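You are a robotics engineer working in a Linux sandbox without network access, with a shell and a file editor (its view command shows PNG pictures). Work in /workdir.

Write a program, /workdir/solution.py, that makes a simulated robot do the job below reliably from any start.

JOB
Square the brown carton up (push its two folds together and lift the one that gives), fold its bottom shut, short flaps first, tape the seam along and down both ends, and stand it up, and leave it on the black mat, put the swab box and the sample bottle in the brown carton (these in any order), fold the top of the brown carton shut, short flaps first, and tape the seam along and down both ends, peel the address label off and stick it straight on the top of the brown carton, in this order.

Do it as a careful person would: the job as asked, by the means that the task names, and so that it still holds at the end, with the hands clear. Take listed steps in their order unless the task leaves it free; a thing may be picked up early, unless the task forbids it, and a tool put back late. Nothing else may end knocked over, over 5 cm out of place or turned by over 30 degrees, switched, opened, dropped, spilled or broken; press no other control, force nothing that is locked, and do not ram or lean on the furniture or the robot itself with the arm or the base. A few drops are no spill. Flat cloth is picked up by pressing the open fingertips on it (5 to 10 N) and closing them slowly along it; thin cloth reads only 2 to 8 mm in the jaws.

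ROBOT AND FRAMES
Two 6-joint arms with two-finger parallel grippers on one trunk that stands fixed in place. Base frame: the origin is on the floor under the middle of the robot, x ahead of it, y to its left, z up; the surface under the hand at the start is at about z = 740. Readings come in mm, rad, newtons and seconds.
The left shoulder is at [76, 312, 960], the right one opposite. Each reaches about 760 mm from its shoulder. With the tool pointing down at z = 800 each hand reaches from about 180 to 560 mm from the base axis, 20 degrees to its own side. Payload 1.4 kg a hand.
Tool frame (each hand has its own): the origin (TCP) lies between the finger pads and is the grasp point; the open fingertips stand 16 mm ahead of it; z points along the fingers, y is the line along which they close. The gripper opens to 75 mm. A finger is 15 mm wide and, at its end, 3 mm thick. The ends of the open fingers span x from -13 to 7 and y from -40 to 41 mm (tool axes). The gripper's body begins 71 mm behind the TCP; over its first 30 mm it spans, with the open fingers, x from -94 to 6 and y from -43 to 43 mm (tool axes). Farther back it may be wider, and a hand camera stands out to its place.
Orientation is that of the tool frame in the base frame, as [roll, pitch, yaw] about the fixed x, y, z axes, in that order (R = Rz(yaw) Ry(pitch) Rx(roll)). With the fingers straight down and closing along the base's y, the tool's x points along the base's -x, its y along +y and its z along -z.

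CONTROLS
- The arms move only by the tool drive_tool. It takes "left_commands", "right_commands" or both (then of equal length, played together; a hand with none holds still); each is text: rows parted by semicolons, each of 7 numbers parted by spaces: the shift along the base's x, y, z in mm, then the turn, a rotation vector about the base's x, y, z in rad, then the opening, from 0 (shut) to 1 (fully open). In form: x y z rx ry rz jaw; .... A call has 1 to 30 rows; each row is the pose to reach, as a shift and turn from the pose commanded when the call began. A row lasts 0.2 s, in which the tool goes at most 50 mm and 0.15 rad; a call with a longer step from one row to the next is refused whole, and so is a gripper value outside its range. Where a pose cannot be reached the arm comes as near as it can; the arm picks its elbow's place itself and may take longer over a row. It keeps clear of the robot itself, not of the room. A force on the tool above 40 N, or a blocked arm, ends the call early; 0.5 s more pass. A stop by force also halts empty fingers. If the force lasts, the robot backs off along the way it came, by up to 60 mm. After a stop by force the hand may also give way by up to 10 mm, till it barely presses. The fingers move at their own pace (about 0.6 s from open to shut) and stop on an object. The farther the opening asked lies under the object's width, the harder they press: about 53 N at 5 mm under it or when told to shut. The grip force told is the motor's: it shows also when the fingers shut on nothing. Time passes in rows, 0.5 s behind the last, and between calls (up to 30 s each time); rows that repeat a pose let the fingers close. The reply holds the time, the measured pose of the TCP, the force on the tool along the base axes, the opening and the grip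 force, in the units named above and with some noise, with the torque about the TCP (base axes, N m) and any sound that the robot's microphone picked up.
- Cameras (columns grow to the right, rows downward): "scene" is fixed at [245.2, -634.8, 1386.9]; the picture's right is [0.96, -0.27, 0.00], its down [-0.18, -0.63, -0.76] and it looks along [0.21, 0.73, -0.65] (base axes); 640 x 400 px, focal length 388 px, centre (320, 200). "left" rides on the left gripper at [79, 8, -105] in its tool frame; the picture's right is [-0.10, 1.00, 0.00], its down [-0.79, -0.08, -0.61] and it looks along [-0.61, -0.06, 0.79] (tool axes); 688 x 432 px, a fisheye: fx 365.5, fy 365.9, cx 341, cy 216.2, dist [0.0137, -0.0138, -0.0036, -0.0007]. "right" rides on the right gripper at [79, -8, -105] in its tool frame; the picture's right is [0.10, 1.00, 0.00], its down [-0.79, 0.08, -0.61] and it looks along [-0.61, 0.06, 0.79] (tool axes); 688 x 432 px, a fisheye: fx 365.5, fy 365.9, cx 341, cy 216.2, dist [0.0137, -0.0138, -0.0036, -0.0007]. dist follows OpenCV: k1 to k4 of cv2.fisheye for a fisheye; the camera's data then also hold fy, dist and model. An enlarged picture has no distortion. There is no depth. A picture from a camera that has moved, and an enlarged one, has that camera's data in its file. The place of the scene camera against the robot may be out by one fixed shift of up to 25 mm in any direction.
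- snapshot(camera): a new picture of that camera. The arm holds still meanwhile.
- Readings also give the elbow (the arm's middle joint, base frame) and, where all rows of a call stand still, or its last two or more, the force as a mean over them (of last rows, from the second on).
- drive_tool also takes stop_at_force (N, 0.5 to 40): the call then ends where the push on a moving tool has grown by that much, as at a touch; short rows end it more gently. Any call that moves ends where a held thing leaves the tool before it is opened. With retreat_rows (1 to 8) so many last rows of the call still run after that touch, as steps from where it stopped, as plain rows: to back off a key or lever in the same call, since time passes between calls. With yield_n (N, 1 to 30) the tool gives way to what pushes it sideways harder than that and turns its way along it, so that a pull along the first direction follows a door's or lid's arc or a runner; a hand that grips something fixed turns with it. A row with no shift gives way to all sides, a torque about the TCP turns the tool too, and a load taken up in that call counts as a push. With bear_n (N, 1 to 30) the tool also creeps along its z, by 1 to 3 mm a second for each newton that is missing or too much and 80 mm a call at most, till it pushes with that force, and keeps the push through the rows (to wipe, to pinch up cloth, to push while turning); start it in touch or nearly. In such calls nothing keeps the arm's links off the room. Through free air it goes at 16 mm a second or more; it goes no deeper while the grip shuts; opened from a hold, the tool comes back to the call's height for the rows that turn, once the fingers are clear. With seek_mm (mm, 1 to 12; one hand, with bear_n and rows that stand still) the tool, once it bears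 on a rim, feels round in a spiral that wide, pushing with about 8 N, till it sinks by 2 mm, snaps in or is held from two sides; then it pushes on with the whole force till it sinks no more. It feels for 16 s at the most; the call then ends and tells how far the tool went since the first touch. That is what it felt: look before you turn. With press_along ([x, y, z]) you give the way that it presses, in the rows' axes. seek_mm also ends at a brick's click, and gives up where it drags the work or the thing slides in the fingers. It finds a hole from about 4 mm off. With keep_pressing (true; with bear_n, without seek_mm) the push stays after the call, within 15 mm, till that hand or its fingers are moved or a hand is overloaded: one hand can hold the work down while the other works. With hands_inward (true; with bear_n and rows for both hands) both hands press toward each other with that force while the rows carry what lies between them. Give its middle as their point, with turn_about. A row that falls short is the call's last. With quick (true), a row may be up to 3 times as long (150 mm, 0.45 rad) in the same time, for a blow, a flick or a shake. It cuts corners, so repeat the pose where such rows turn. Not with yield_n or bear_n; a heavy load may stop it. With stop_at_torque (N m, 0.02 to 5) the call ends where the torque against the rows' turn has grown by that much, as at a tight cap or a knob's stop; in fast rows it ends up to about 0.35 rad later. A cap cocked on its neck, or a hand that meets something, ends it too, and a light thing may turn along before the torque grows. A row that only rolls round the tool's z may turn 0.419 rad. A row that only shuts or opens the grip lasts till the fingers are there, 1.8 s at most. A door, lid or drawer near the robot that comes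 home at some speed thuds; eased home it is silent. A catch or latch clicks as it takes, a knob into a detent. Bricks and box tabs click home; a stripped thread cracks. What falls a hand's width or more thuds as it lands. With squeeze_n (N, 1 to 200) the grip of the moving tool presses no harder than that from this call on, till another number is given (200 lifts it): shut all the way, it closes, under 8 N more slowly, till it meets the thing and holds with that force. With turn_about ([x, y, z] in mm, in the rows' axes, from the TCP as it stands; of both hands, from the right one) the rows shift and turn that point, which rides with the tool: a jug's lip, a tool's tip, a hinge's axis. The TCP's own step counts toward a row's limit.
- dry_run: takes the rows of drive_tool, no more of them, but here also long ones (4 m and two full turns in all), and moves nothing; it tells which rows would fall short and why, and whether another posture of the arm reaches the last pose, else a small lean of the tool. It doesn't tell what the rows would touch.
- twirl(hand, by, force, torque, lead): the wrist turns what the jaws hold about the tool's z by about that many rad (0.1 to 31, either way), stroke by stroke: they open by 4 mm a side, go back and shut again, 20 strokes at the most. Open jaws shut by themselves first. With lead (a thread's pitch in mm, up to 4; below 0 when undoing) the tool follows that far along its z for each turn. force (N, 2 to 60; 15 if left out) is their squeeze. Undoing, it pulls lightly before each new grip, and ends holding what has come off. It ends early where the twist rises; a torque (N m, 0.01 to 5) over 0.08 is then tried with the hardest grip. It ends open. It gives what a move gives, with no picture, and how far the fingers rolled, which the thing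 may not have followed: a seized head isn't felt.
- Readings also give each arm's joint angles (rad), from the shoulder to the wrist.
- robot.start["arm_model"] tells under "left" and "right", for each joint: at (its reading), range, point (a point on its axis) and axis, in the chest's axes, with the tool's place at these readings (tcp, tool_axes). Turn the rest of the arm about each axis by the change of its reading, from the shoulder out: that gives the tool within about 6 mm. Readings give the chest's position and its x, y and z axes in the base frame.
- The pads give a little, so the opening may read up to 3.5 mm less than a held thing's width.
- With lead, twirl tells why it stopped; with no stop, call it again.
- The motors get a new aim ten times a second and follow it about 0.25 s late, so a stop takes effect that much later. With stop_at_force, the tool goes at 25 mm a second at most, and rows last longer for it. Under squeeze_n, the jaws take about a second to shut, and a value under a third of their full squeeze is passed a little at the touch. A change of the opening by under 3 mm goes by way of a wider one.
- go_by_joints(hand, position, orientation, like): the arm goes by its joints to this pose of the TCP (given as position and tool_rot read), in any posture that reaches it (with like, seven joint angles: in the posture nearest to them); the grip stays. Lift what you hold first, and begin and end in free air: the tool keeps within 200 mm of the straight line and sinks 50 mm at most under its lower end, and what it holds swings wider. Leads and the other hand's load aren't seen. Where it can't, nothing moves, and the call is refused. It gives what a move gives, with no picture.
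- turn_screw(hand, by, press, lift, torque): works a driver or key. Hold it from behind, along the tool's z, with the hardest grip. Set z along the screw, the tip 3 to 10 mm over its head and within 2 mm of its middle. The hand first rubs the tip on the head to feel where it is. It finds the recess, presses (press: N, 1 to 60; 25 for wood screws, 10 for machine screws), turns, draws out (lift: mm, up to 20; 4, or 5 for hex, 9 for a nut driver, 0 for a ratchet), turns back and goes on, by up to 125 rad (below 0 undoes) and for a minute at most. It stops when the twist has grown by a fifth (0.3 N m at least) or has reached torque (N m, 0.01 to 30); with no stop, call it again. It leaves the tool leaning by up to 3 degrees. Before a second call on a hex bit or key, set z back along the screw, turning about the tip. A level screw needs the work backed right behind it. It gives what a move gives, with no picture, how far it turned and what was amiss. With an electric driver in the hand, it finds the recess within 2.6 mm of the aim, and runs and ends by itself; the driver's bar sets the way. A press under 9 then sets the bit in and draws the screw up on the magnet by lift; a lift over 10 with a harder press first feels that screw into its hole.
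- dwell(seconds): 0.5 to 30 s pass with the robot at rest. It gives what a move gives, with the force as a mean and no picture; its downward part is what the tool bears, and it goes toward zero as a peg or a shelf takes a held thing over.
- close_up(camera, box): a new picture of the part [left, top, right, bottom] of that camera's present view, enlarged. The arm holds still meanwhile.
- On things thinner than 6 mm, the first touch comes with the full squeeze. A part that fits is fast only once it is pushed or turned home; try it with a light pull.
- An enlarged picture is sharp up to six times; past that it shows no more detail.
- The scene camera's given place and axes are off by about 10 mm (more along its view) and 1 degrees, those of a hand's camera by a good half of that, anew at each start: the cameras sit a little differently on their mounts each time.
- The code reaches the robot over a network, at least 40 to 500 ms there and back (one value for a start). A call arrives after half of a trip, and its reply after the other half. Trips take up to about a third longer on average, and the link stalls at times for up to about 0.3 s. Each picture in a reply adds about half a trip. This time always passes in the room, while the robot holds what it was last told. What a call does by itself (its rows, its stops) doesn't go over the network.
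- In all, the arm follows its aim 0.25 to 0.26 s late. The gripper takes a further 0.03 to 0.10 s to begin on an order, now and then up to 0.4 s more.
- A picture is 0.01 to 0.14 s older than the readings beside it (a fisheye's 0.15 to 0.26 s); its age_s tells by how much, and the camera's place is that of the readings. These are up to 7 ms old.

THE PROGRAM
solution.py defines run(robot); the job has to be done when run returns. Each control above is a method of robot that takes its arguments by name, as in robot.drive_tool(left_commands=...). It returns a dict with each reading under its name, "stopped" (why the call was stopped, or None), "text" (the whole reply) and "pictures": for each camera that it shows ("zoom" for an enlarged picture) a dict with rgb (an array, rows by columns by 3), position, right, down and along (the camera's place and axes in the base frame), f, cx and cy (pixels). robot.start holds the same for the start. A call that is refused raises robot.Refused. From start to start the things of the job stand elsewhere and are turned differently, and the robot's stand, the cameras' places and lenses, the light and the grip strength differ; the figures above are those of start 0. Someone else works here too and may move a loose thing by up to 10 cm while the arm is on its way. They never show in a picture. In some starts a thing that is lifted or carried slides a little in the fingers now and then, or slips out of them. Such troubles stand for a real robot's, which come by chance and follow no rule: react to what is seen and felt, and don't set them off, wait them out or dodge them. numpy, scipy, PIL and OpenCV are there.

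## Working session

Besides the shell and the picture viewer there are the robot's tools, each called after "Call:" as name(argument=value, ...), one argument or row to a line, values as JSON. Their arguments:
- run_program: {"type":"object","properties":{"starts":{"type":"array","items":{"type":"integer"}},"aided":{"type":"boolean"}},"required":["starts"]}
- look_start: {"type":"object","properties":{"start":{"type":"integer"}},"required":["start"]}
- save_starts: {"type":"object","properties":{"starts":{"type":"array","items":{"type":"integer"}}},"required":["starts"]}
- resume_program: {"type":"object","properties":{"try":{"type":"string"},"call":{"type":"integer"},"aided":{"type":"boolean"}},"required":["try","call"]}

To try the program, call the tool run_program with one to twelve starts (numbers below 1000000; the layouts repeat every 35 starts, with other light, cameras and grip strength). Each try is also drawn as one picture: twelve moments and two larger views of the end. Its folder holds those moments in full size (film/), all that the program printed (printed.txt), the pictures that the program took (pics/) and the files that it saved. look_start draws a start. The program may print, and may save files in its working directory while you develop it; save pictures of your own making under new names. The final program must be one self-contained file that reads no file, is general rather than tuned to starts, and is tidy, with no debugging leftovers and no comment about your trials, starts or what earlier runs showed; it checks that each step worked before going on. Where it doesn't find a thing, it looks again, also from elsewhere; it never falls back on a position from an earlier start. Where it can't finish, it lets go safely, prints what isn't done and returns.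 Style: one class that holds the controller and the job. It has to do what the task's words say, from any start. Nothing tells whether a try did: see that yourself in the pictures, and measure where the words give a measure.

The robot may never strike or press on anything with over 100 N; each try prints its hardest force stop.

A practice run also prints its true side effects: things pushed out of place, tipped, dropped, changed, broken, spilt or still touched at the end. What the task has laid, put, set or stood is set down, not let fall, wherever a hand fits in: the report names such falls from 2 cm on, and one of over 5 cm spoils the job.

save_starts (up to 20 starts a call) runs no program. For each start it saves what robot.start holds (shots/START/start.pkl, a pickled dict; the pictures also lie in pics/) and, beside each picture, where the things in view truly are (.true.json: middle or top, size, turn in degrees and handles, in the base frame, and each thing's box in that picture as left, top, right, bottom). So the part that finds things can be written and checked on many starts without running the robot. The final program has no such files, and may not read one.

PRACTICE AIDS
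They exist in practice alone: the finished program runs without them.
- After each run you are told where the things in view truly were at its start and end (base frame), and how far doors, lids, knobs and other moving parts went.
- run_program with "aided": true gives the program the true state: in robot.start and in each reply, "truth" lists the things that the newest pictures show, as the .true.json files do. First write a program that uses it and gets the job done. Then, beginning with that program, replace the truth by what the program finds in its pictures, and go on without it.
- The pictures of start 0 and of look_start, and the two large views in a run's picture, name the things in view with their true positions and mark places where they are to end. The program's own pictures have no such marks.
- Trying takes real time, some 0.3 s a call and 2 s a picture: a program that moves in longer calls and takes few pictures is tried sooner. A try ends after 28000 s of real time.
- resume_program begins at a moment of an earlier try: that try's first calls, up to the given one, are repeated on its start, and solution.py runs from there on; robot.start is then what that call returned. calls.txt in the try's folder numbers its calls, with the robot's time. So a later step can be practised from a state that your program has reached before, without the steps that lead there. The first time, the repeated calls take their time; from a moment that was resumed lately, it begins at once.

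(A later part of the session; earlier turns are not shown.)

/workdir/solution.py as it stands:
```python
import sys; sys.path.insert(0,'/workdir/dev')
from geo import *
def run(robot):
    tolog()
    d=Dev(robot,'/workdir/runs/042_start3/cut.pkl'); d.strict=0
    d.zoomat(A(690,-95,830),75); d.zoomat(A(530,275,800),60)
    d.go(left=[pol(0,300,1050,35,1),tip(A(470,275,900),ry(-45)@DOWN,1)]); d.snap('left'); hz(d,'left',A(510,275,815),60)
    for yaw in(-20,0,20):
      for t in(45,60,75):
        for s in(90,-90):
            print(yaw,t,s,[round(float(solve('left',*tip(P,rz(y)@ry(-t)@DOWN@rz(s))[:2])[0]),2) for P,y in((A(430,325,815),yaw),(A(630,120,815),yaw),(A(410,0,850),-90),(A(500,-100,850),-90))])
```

View /workdir/view/a.png

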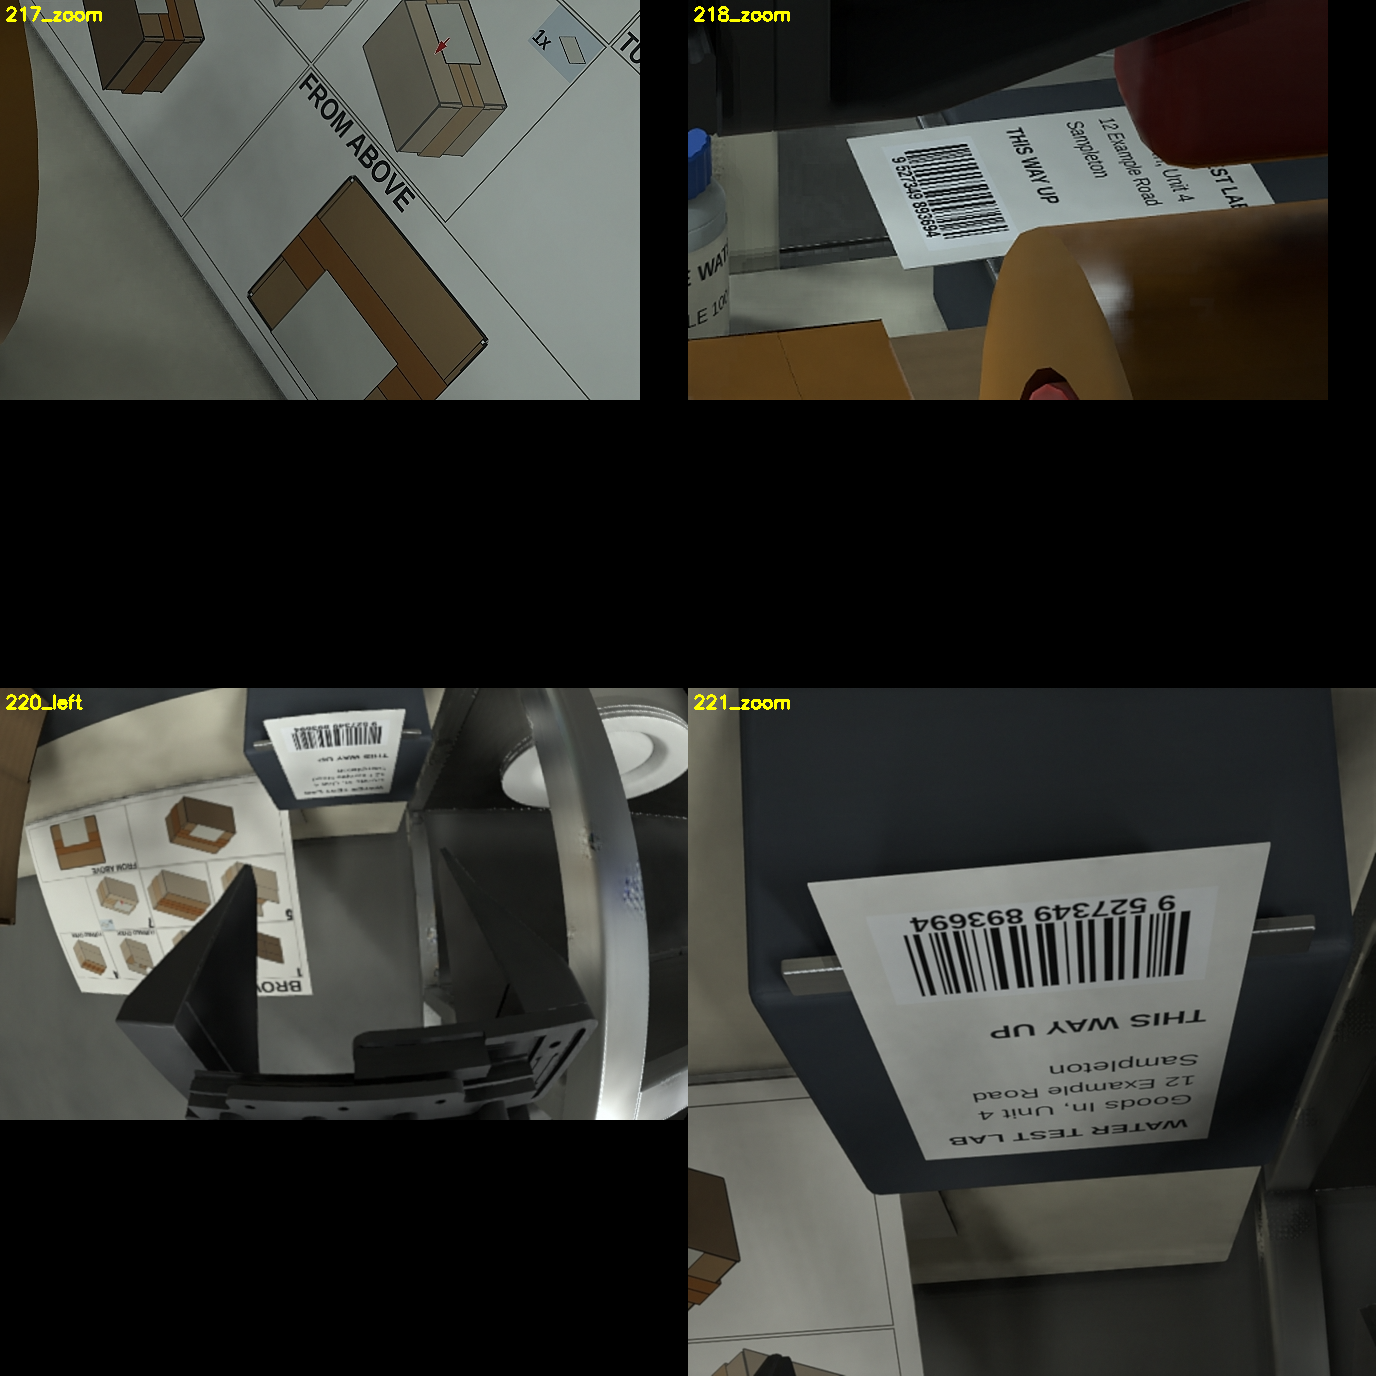

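```bash
cd /workdir; ls; ls runs | tail -5; cat last
```

```text
dev
last
pics
runs
shots
solution.py
start0
view
039_start3
040_start3
041_start3
042_start3
043_start3
#!/bin/bash
# show log of last run; montage of its pictures in view/a.png
R=$(ls -d /workdir/runs/* | sort -V | tail -1); echo $R
cat $R/log.txt | cut -c1-${W:-200} | tail -${N:-90}
P=$(ls $R/pics/*.png 2>/dev/null| grep -v '/000_' | tail -${K:-9})
[ -z "$P" ] && echo NO PICS; [ -n "$P" ] && python3 /workdir/dev/mont.py a ${C:-3} ${S:-0.8} $P
exit 0
```

```bash
cd /workdir; cat dev/lib.py; cat dev/geo.py
```

```text
import numpy as np, math, pickle, os, cv2
from scipy.spatial.transform import Rotation as Rot
np.set_printoptions(precision=1,suppress=True,linewidth=170)
A=lambda *a: np.array(a,float)
def unit(v):
    v=np.asarray(v,float); return v/np.linalg.norm(v)
def rv(v): return Rot.from_rotvec(np.asarray(v,float)).as_matrix()
def logR(R): return Rot.from_matrix(R).as_rotvec()
def rx(d): return rv([math.radians(d),0,0])
def ry(d): return rv([0,math.radians(d),0])
def rz(d): return rv([0,0,math.radians(d)])
DOWN=np.diag([-1.,1,-1])
def frame(z,x=None,y=None):
    z=unit(z)
    if x is not None:
        x=np.asarray(x,float); x=unit(x-z*(x@z)); y=np.cross(z,x)
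    else:
        y=np.asarray(y,float); y=unit(y-z*(y@z)); x=np.cross(y,z)
    return np.c_[x,y,z]
H=('left','right')
KP=A(300,350,350,14,13,8)
class Kin:
    def __init__(s,m,chest=A(0,0,960)):
        k=[0,1,3,4,5,6]
        s.at=np.array(m['at'])[k]; s.lim=np.array(m['range'])[k]
        s.pt=np.array(m['point'])[k]+chest; s.ax=np.array([unit(m['axis'][i]) for i in k])
        s.tcp=np.array(m['tcp'])+chest
        s.R=Rot.from_matrix(np.array(m['tool_axes']).T).as_matrix()
    def fk(s,q,full=False):
        R=np.eye(3);t=np.zeros(3);P=[];X=[]
        for i in range(6):
            P.append(R@s.pt[i]+t);X.append(R@s.ax[i])
            a=s.ax[i];th=q[i]-s.at[i]
            K=np.array([[0,-a[2],a[1]],[a[2],0,-a[0]],[-a[1],a[0],0]])
            Q=np.eye(3)+math.sin(th)*K+(1-math.cos(th))*K@K
            t=t+R@(s.pt[i]-Q@s.pt[i]);R=R@Q
        p=R@s.tcp+t;R=R@s.R
        if full: return p,R,np.array(P),np.array(X)
        return p,R
    def ik(s,p,R,q0=None,n=60):
        q=np.array(s.at if q0 is None else q0,float)
        for _ in range(n):
            pp,RR,P,X=s.fk(q,True)
            e=np.r_[p-pp,200*logR(R@RR.T)]
            if np.linalg.norm(e)<0.2:break
            J=np.r_[np.cross(X,pp-P).T,200*X.T]
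            d=np.linalg.solve(J.T@J+100*np.eye(6),J.T@e)
            d*=min(1,0.4/(np.abs(d).max()+1e-9))
            q=np.clip(q+d,s.lim[:,0],s.lim[:,1])
        return q,np.linalg.norm(e)
    def margin(s,q): return np.minimum(q-s.lim[:,0],s.lim[:,1]-q)
class Dev:
    def __init__(s,robot,state=None):
        s.robot=robot; s.r=dict(robot.start); s.n=0; s.T={}
        if state:
            d=pickle.load(open(state,'rb')); s.__dict__.update(d)
        else:
            s.kin={h:Kin(robot.start['arm_model'][h]) for h in H}
            s.scene={k:v for k,v in robot.start['pictures']['scene'].items() if k!='rgb'}
            s.cmd={h:s.pose(h) for h in H}; s.jaw={h:1.0 for h in H}
        s.upd(robot.start)
    def save(s,name='end'):
        pickle.dump({k:v for k,v in s.__dict__.items() if k!='robot'},open(name+'.pkl','wb'))
        print('SAVED',name,'call',s.n)
    def upd(s,r):
        for k,v in r.items():
            if k not in('pictures',): s.r[k]=v
        s.seen=set()
        for t in r.get('truth',[]) or []:
            s.T[t['name']]=t; s.seen.add(t['name'])
        return r
    def call(s,name,**kw):
        s.n+=1
        r=s.upd(getattr(s.robot,name)(**kw))
        known=('stops so far','time','left_','right_','chest','left joints allow','right joints allow','taken')
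        for l in r['text'].split('\n'):
            if l and not l.startswith(known) and 'times; it has' not in l: print('   [%d] %s'%(s.n,l.split('; the commanded pose now')[0][:230]))
        return r
    def pose(s,h):
        return np.array(s.r[h+'_position']),Rot.from_euler('xyz',s.r[h+'_tool_rot']).as_matrix()
    def q(s,h): return np.array(s.r[h+'_joint angles'])[[0,1,3,4,5,6]]
    def F(s,h): return np.array(s.r[h+'_ft_force'])
    def show(s,h,tag=''):
        p,R=s.pose(h)
        with open('data.pkl','ab') as f: pickle.dump((h,s.cmd[h],s.q(h),s.F(h),np.array(s.r[h+'_ft_torque']),s.kin[h],(p,R)),f)
        print('%s[%d t%.1f] %s p%s lag%s dR%s F%s M%s w%.1f g%.0f q%s'%(tag,s.n,s.r['time'],h[0],p,p-s.cmd[h][0],np.degrees(logR(R@s.cmd[h][1].T)),s.F(h),np.round(s.r[h+'_ft_torque'],2).tolist(),s.r[h+'_width'],s.r[h+'_gripper_force'],np.round(s.q(h),2).tolist()))
    def go(s,left=None,right=None,v=35,w=0.12,hold=0,**kw):
        """left/right: list of waypoints (p,R,jaw); None entries keep"""
        way={h:x for h,x in(('left',left),('right',right)) if x is not None}
        for h in way:
            if isinstance(way[h],tuple): way[h]=[way[h]]
        N=max(len(x) for x in way.values())
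        rows={h:[] for h in way}; cur={h:(s.cmd[h][0],s.cmd[h][1],s.jaw[h]) for h in way}
        for i in range(N):
            nxt={};n=1
            for h in way:
                x=way[h][min(i,len(way[h])-1)]; x=tuple(x)+(None,)*(3-len(x))
                nxt[h]=tuple(cur[h][k] if x[k] is None else (np.asarray(x[k],float) if k<2 else x[k]) for k in range(3))
                n=max(n,math.ceil(np.linalg.norm(nxt[h][0]-cur[h][0])/v-1e-6),math.ceil(np.linalg.norm(logR(nxt[h][1]@cur[h][1].T))/w-1e-6))
            for h in way:
                d=logR(nxt[h][1]@cur[h][1].T)
                for k in range(1,n+1):
                    f=k/n
                    rows[h].append((cur[h][0]+f*(nxt[h][0]-cur[h][0]),rv(f*d)@cur[h][1],cur[h][2]+f*(nxt[h][2]-cur[h][2])))
            cur=nxt
        for h in way: rows[h]+= [rows[h][-1]]*hold
        M=len(rows[h]); i=0
        while i<M:
            j=min(M,i+30)
            for h in way:
                for k in range(i,j):
                    if np.linalg.norm(logR(rows[h][k][1]@s.cmd[h][1].T))>2.9: j=k;break
            a={}
            for h in way:
                p0,R0=s.cmd[h]
                a[h+'_commands']=';'.join('%.2f %.2f %.2f %.4f %.4f %.4f %.3f'%(*(p-p0),*logR(R@R0.T),jw) for p,R,jw in rows[h][i:j])
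            r=s.call('drive_tool',**a,**kw)
            for h in way:
                s.cmd[h]=rows[h][j-1][:2]; s.jaw[h]=rows[h][j-1][2]
            if 'out of reach' in r['text'] and not r['stopped']: r['stopped']='reach'
            if r['stopped']=='reach' and getattr(s,'strict',1): raise RuntimeError('reach')
            if r['stopped']:
                pass
                for h in way: s.cmd[h]=s.pose(h)
                return r
            i=j
        return r
    def push(s,h,way,F,M=(0,0,0)):
        '''command that holds pose way while exerting F'''
        p,R,j=way; k=s.kin[h]; q,e=k.ik(p,R,s.q(h)); pp,RR,P,X=k.fk(q,True)
        tau=np.cross(X,(pp-P)/1000)@np.asarray(F,float)+X@np.asarray(M,float)
        p2,R2=k.fk(q+tau/KP)
        return (p+p2-pp,R2@RR.T@R,j)
    def snap(s,cam='scene'):
        return s.call('snapshot',camera=cam)['pictures'][cam]
    def zoom(s,cam,box):
        return s.call('close_up',camera=cam,box=[int(b) for b in box])['pictures']['zoom']
    def zoomat(s,p,rad=150):
        c=s.scene; d=np.asarray(p)-c['position']; z=d@c['along']
        u=c['cx']+c['f']*(d@c['right'])/z; v=c['cy']+c['f']*(d@c['down'])/z; r=c['f']*rad/z
        return s.zoom('scene',[max(0,u-1.6*r),max(0,v-r),min(640,u+1.6*r),min(400,v+r)])
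    def carton(s,tag=''):
        o=[]
        for n,t in s.T.items():
            if n.startswith('brown carton ') and 'now' in t:
                w=n.split()[2:]; o.append(''.join(x[0] for x in w).upper()+('=' if n in s.seen else '~')+'%d'%t['now'])
        t=s.T.get('brown carton')
        print(tag,'carton',(t['centre'],t['yaw'],t['tilt'],'' if 'brown carton' in s.seen else 'OLD') if t else None,' '.join(sorted(o)))
    def thing(s,n):
        print(n,{k:v for k,v in s.T.get(n,{}).items() if k not in('name','box')},'' if n in s.seen else 'OLD')

def tip(p,R,jaw=None):
    return (np.asarray(p,float)-R@A(-3,0,16),R,jaw)
def tolog():
    import sys
    sys.stdout=open('log.txt','w',buffering=1)
def hz(d,h,p,rad):
    pp,R=d.pose(h); s=1 if h=='left' else -1
    c=dict(position=pp+R@A(79,8*s,-105),right=R@A(-.1*s,1,0),down=R@A(-.79,-.08*s,-.61),along=R@A(-.61,-.06*s,.79),f=365.5,cx=341,cy=216)
    v=np.asarray(p)-c['position']; x,y,z=v@c['right'],v@c['down'],v@c['along']
    r=math.hypot(x,y); th=math.atan2(r,z); u=c['cx']+c['f']*th*x/r; w=c['cy']+c['f']*th*y/r; k=c['f']*rad/np.linalg.norm(v)
    d.zoom(h,[max(0,u-k),max(0,w-k),min(688,u+k),min(432,w+k)])
def ang(d): return d.T['brown carton left wall']['now']
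def tipof(d,h):
    p,R=d.pose(h); return p+R@A(-3,0,16)
sind=lambda a: math.sin(math.radians(a))
cosd=lambda a: math.cos(math.radians(a))
def brief(d,tag=''):
    print(tag,'[%d]'%d.n,' '.join('%s%s F%s'%(h[0],tipof(d,h),d.F(h)) for h in H),end=' '); d.carton()
GRIP=A(-75,-17,-3); ROLLER=A(141,-50,0)
def gun(P,G,jaw=0): return (np.asarray(P,float)+G@(GRIP-ROLLER),G@DOWN,jaw)
def roller(d,h='right'):
    p,R=d.pose(h); G=R@DOWN.T; return p-G@(GRIP-ROLLER)
def other(d,skip=('brown carton','black mat','swab','sample','green','blue','red tea')):
    for n,t in d.T.items():
        if n in d.seen and not n.startswith(skip): print('   T',n,{k:v for k,v in t.items() if k not in('name','box','size','handles')})
Z=A(0,0,1)
def Gof(beta,phi):
    T=A(cosd(beta),sind(beta),0); gx=T*cosd(phi)-Z*sind(phi); gy=-T*sind(phi)-Z*cosd(phi)
    return np.c_[gx,gy,np.cross(gx,gy)]
GRIP2=A(-52,-17,-3); FL=rz(180)@DOWN; COM=A(10,-5,0)
def gun2(d,P,G,F=(0,0,0),h='right'):
    F=np.asarray(F,float); W=A(0,0,4.3)
    return d.push(h,(np.asarray(P,float)+G@(GRIP2-ROLLER),G@FL,0),W+F,np.cross(G@(ROLLER-GRIP2)/1000,F)+np.cross(G@(COM-GRIP2)/1000,W))
def roller2(d,h='right'):
    p,R=d.pose(h); G=R@FL.T; return p-G@(GRIP2-ROLLER)
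def lookat(d,h,target,pos,up=None):
    """tool pose whose camera sits at pos and looks at target, best joint margin"""
    s=1 if h=='left' else -1
    C=np.c_[A(-.1*s,1,0),A(-.79,-.08*s,-.61),A(-.61,-.06*s,.79)]; C=Rot.from_matrix(C).as_matrix()
    a=unit(np.asarray(target,float)-pos); best=None; k=d.kin[h]
    for pitch in (8,20):
      for roll in range(0,360,20):
        W=frame(a,x=np.cross(a,A(.01,.02,1)))@rz(roll)@rx(-pitch); R=W@C.T; p=np.asarray(pos,float)-R@A(79,8*s,-105)
        q,e=k.ik(p,R,d.q(h),30); m=k.margin(q).min()-.15*np.abs(q-d.q(h)).max() if e<1 else -9
        if best is None or m>best[0]: best=(m,p,R)
    return best[1],best[2],None
def gunway(d,P,G,F=(0,0,0),h='right'):
    P0,G0,F0=getattr(d,'gs',None) or (roller2(d,h),d.pose(h)[1]@FL.T,np.zeros(3))
    r=logR(G@G0.T); n=max(1,int(np.ceil(np.linalg.norm(r)/.1))); F=np.asarray(F,float); P=np.asarray(P,float)
    d.gs=(P,G,F)
    return [gun2(d,P0+(P-P0)*f,rv(r*f)@G0,F0+(F-F0)*f,h) for f in np.arange(1,n+1)/n]
SG={'left':1,'right':-1}
def pinch(d,C,half,pit,F,yaw=0,tilt=58):
    Y=rz(yaw)@A(0,1,0); o={}
    for h,s in SG.items():
        R=rz(yaw)@ry(-pit)@rx(-s*tilt)@DOWN
        o[h]=d.push(h,tip(C+s*Y*half,R,0),-s*Y*F)
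    return o
def both(d,L,**k): return d.go(left=[x['left'] for x in L],right=[x['right'] for x in L],**k)
def wristF(d,h,pt=A(0,0,16)):
    """force of the tool on its surroundings, at a point, from the wrist joints' torques (lateral part only)"""
    k=d.kin[h]; pp,RR,P,X=k.fk(d.q(h),True)
    tau=np.cross(X,(pp-P)/1000)@d.F(h)+X@np.array(d.r[h+'_ft_torque'])
    J=np.cross(X,(pp+RR@pt-P)/1000); w=1/A(1.2,1.2,1.2,.12,.12,.1)
    return np.linalg.lstsq(J*w[:,None],tau*w,rcond=None)[0]
def st(d,tag):
    t=d.T['brown carton']; g=d.T['red tape gun']; w=[t['centre'],'' if 'brown carton' in d.seen else 'OLD']
    print(tag,'[%d]'%d.n,'rol',roller2(d),'F',d.F('right'),'C',w[:2],t['yaw'],t['tilt'],'fl',[d.T['brown carton %s bottom flap'%k]['now'] for k in('front','back')],'gun',g['yaw'],g['tilt'])
def roll(d,P,G,F=(0,0,0),n=None,v=10,hold=1,gain=.7,**kw):
    """servo step of the roller; n: contact normal (errors along it are not corrected)"""
    b=getattr(d,'gb',np.zeros(3)); P=np.asarray(P,float)
    r=d.go(right=gunway(d,P+b,G,F),v=v,hold=hold,**kw)
    e=P-roller2(d)
    if n is not None: n=np.asarray(n,float); e=e-n*(e@n)
    d.gb=b+gain*e
    return r
def pol(az,r,z,tilt,jaw=0):
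    return tip(A(60+r*cosd(az),300+r*sind(az),z),rz(az)@ry(-tilt)@DOWN,jaw)
import sys; sys.path.insert(0,'/workdir/dev')
from lib import *
K=pickle.load(open('/workdir/runs/018_start3/gun.pkl','rb'))['kin']
def hand(jaw=0):
    S=[]
    for s in(1,-1):
        for z,x0,x1,t in((14,-3,6,1.5),(6,-10,6,2),(-2,-17,6,2.5),(-12,-25,6,3.5),(-24,-33,4,5.5),(-38,-44,2,8),(-52,-75,0,11)):
            for x in np.linspace(x0,x1,int((x1-x0)/max(7,t*1.5))+2): S.append((x,s*(jaw*37.5+t),z,t))
    for x in np.linspace(-81,-3,5):
        for y in np.linspace(-29,29,4): S.append((x,y,-76,15))
    for z in(-105,-130,-155): S.append((-40,0,z,30))
    S.append((-78,0,-100,16))
    for x in(0,15,30,45,60,75): S.append((x,0,-125,7))
    S.append((93,0,-122,18))
    return np.array(S,float)
HS={}
def body(k,q,jaw=0):
    p,R,P,X=k.fk(q,True); j=round(jaw,1)
    if j not in HS: HS[j]=hand(j)
    h=HS[j]; S=[np.c_[p+h[:,:3]@R.T,h[:,3]]]
    W=p+R@A(-44,0,-185)
    for a,b,r,n in((P[1],P[2],42,6),(P[2],P[3],40,8),(P[3],W,34,3),(W,W+X[4]*70,33,3)):
        S.append(np.c_[np.linspace(a,b,n),np.full(n,r)])
    return np.vstack(S)
def gunballs(P,G):
    S=[(141,-50,z,12.5) for z in(-15,0,15)]+[(125,-30,z,7) for z in(-20,0,20)]+[(x,-17,0,17) for x in range(-140,-30,20)]
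    S+=[(37+30*cosd(a),7.5+30*sind(a),0,31) for a in range(0,360,45)]+[(105,-30,0,22)]
    S=np.array(S,float); return np.c_[P+(S[:,:3]-ROLLER)@G.T,S[:,3]]
def gap(a,b): return (np.linalg.norm(a[:,None,:3]-b[None,:,:3],axis=2)-a[:,None,3]-b[None,:,3]).min()
def boxgap(S,c,half,R=np.eye(3)):
    d=np.abs((S[:,:3]-c)@R)-half
    return (np.linalg.norm(np.maximum(d,0),axis=1)+np.minimum(d.max(1),0)-S[:,3]).min()
def solve(h,p,R,q0=None):
    k=K[h]; o=(-9,None)
    for s in ([q0] if q0 is not None else [])+[A(0,.5,1.6,.5,a,0) for a in(1.57,.8,2.3)]:
        q,e=k.ik(p,R,s,40); m=k.margin(q).min() if e<1 else -e/200
        if m>o[0]: o=(m,q)
        if m>0: break
    return o
def rack(S,M): return boxgap(S,A(M[0]+355,M[1]+680,1000),A(300,300,1000))
def plat(S): return boxgap(S[:-20],A(0,0,840),A(168,440,28))
H0=hand(0)
def touch(hinge,out,a,r,R,L=70,W=98):
    """tip position for pressing a flap folded in by a deg: shifts outward until the hand just clears the flap"""
    u=-out*sind(a)+Z*cosd(a); n=out*cosd(a)+Z*sind(a); B=np.c_[u,n,np.cross(u,n)]
    for off in np.arange(0,60,.5):
        t=hinge+u*r+n*off; p=t-R@A(1.5,0,16)
        S=np.c_[p+H0[:,:3]@R.T,H0[:,3]]
        if boxgap(S,hinge+u*L/2,A(L/2,1.75,W),B)>=0: break
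    return p,off
```

```bash
cd /workdir; for r in 013 014 026 027 029; do echo "=== $r"; cat runs/${r}_start3/solution.py; done
```

```text
=== 013
import sys; sys.path.insert(0,'/workdir/dev')
from lib import *
def run(robot):
    tolog()
    d=Dev(robot)
    zl=744.5;zr=745
    RL=rx(-35)@DOWN; RR=rx(18)@DOWN
    x,y=380,0
    d.go(left=tip((x,y+190,800),RL,0),right=tip((x,y-182,800),RR,0))
    d.go(left=tip((x,y+190,zl),RL,0),right=tip((x,y-182,zr),RR,0),v=15)
    for F,dz in [(4,0),(12,0),(12,20),(20,20),(28,20),(28,40),(10,50)]:
        d.go(left=d.push('left',tip((x,y+174-dz**2/400,zl+dz),RL,0),(0,-F,F*dz/340)),right=d.push('right',tip((x,y-173,zr),RR,0),(0,F,0)),v=8,w=.05,hold=1)
        brief(d,F)
    def diag(th): return math.sqrt(200**2+140**2+2*200*140*cosd(th))
    th=20; F=8
    for f in [.5,0]:
        hl=200*sind(th)*f; hr=140*sind(th)*(1-f); D=math.sqrt((diag(th)+7)**2-(hl-hr)**2)
        d.go(left=d.push('left',tip((x,y+D/2,zl+hl),rx(-25)@DOWN,0),(0,-F,0)),right=d.push('right',tip((x,y-D/2,zr+hr),RR,0),(0,F,0)),v=8,w=.05,hold=1); brief(d)
    yl=y+D/2
    def at(th,F):
        d.go(left=d.push('left',tip((x,yl,zl),rx(-25)@DOWN,0),(0,-F,0)),right=d.push('right',tip((x,yl-207-140*cosd(th),zr+140*sind(th)-min(12,th/4)),rx(18-th/9)@DOWN,0),(0,F,0)),v=8,w=.05,hold=1); brief(d,th)
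    for th in [30,40,50,60,70,80,90]: at(th,3)
    d.zoomat(A(380,0,800),200)
    d.save('sq90')
    for th in [80,70,60,50,40]: at(th,0)
    d.call('dwell',seconds=10); brief(d)
    d.zoomat(A(380,0,800),200)
    d.save('held')
=== 014
import sys; sys.path.insert(0,'/workdir/dev')
from lib import *
def run(robot):
    tolog()
    d=Dev(robot,'/workdir/runs/013_start3/sq90.pkl')
    x=380
    d.go(left=tip((x,200,790),rx(-25)@DOWN,0)); d.go(left=tip((x,300,930),DOWN,0)); brief(d)
    t0=tipof(d,'right'); a0=ang(d); R=d.pose('right')[1]
    def at(th,Fz=6):
        p=t0+140*A(0,-cosd(th)+cosd(a0),sind(th)-sind(a0))
        d.go(right=d.push('right',tip(p,R,0),(0,-Fz*cosd(th)*(th<90)+2,-Fz)),v=8,hold=1); brief(d,th)
    for th in [95,105,115,125,135]: at(th)
    d.zoomat(A(380,0,800),200)
    d.save('over')
    for th in [125,115,105,95]: at(th,3)
    p=d.cmd['right'][0]
    for k in [10,20,40,80]:
        d.go(right=(p+A(0,-k,k/3),),v=8,hold=1); brief(d)
    d.call('dwell',seconds=10); brief(d)
    d.call('dwell',seconds=30); brief(d)
    d.zoomat(A(380,0,800),200)
    d.save('held')
=== 026
import sys; sys.path.insert(0,'/workdir/dev')
from lib import *
SG={'left':1,'right':-1}
def pinch(d,C,half,pit,F,yaw=0,tilt=58):
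    Y=rz(yaw)@A(0,1,0); o={}
    for h,s in SG.items():
        R=rz(yaw)@ry(-pit)@rx(-s*tilt)@DOWN
        o[h]=d.push(h,tip(C+s*Y*half,R,0),-s*Y*F)
    return o
def both(d,L,**k): return d.go(left=[x['left'] for x in L],right=[x['right'] for x in L],**k)
def run(robot):
    tolog()
    d=Dev(robot,'/workdir/runs/014_start3/held.pkl')
    C=A(380,63,817)
    both(d,[pinch(d,C+A(0,0,110),135,20,0),pinch(d,C+A(0,0,50),125,55,0),pinch(d,C,118,55,0)]); brief(d)
    both(d,[pinch(d,C,103,55,0),pinch(d,C,103,55,7)],v=6,hold=2); brief(d); d.zoomat(C,170)
    E=A(430,-20,0); L=[]
    for f in np.linspace(0,1,10):
        th=80*f; z=742+121*sind(th)+73*cosd(th)+12
        L.append(pinch(d,A(*(C+(E-C)*f)[:2],z),103,55-th,7))
    both(d,L[:5],v=15,w=.08,hold=1); brief(d)
    both(d,L[5:],v=15,w=.08,hold=1); brief(d); d.zoomat(E+Z*860,170)
    both(d,[pinch(d,E+Z*861,103,-25,7)],v=5,hold=2); brief(d)
    both(d,[pinch(d,E+Z*861,103,-25,0),pinch(d,E+Z*861,125,-25,0)],v=8,hold=2); brief(d); d.zoomat(E+Z*860,170)
    for n in d.T:
        if 'flap' in n or 'wall' in n: print(n,d.T[n]['centre'])
    d.save('stood')
=== 027
import sys; sys.path.insert(0,'/workdir/dev')
from lib import *
def run(robot):
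    tolog()
    d=Dev(robot,'/workdir/runs/026_start3/stood.pkl')
    C=A(417.5,-19.5,909.5)
    def sf(a,F,off=0,r=50):
        o={}
        for h,s in SG.items():
            u=A(0,-s*sind(a),cosd(a)); n=A(0,s*cosd(a),sind(a))
            R=ry(-8)@rx(-s*np.interp(a,[0,90,135],[50,25,18]))@DOWN
            o[h]=d.push(h,tip(C+A(-35,s*101.5,0)+u*r+n*(2.5+off),R,0),-n*F)
        return o
    both(d,[sf(0,0,25)]); both(d,[sf(0,0,0)],v=8); brief(d)
    for a in (30,60,90):
        both(d,[sf(a-15,2),sf(a,2)],v=7,hold=2); brief(d,a)
    both(d,[sf(a,0) for a in(75,60,45,30,20)],v=7,hold=2); brief(d,'back')
    both(d,[sf(a,2) for a in(45,60,75,90,105,120)],v=7,hold=2); brief(d,120)
    both(d,[sf(a,2) for a in(135,145)],v=7,hold=2); brief(d,145)
    both(d,[sf(a,0) for a in(120,105,90,75,60)],v=7,hold=2); brief(d,'back'); d.zoomat(C,170)
    d.save('short')
=== 029
import sys; sys.path.insert(0,'/workdir/dev')
from lib import *
def run(robot):
    tolog()
    d=Dev(robot,'/workdir/runs/027_start3/short.pkl')
    C=A(420,-19,909.5)
    def sf(a,F,off=0,r=50):
        o={}
        for h,s in SG.items():
            u=A(0,-s*sind(a),cosd(a)); n=A(0,s*cosd(a),sind(a))
            R=ry(-8)@rx(-s*np.interp(a,[0,90,135,165],[50,25,15,0]))@DOWN
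            o[h]=d.push(h,tip(C+A(-35,s*101.5,0)+u*r+n*(2.5+off),R,0),-n*F)
        return o
    def br(t): print(t,'%.0f'%d.r['time'],[d.T['brown carton %s bottom flap'%h]['now'] for h in H],d.F('left'),d.F('right'))
    d.call('dwell',seconds=10); br('rest')
    for top,wait in((141,0),(141,10),(141,20),(155,0),(165,0),(165,10)):
        both(d,[sf(a,2) for a in(75,90,105,120,135,top)],v=7,hold=2); br(top)
        if wait: d.call('dwell',seconds=wait); br('held')
        both(d,[sf(a,0) for a in(135,120,105,90,75,60)],v=7,hold=2); br('  back')
    d.call('dwell',seconds=20); br('rest'); d.carton()
    d.save('short')
```

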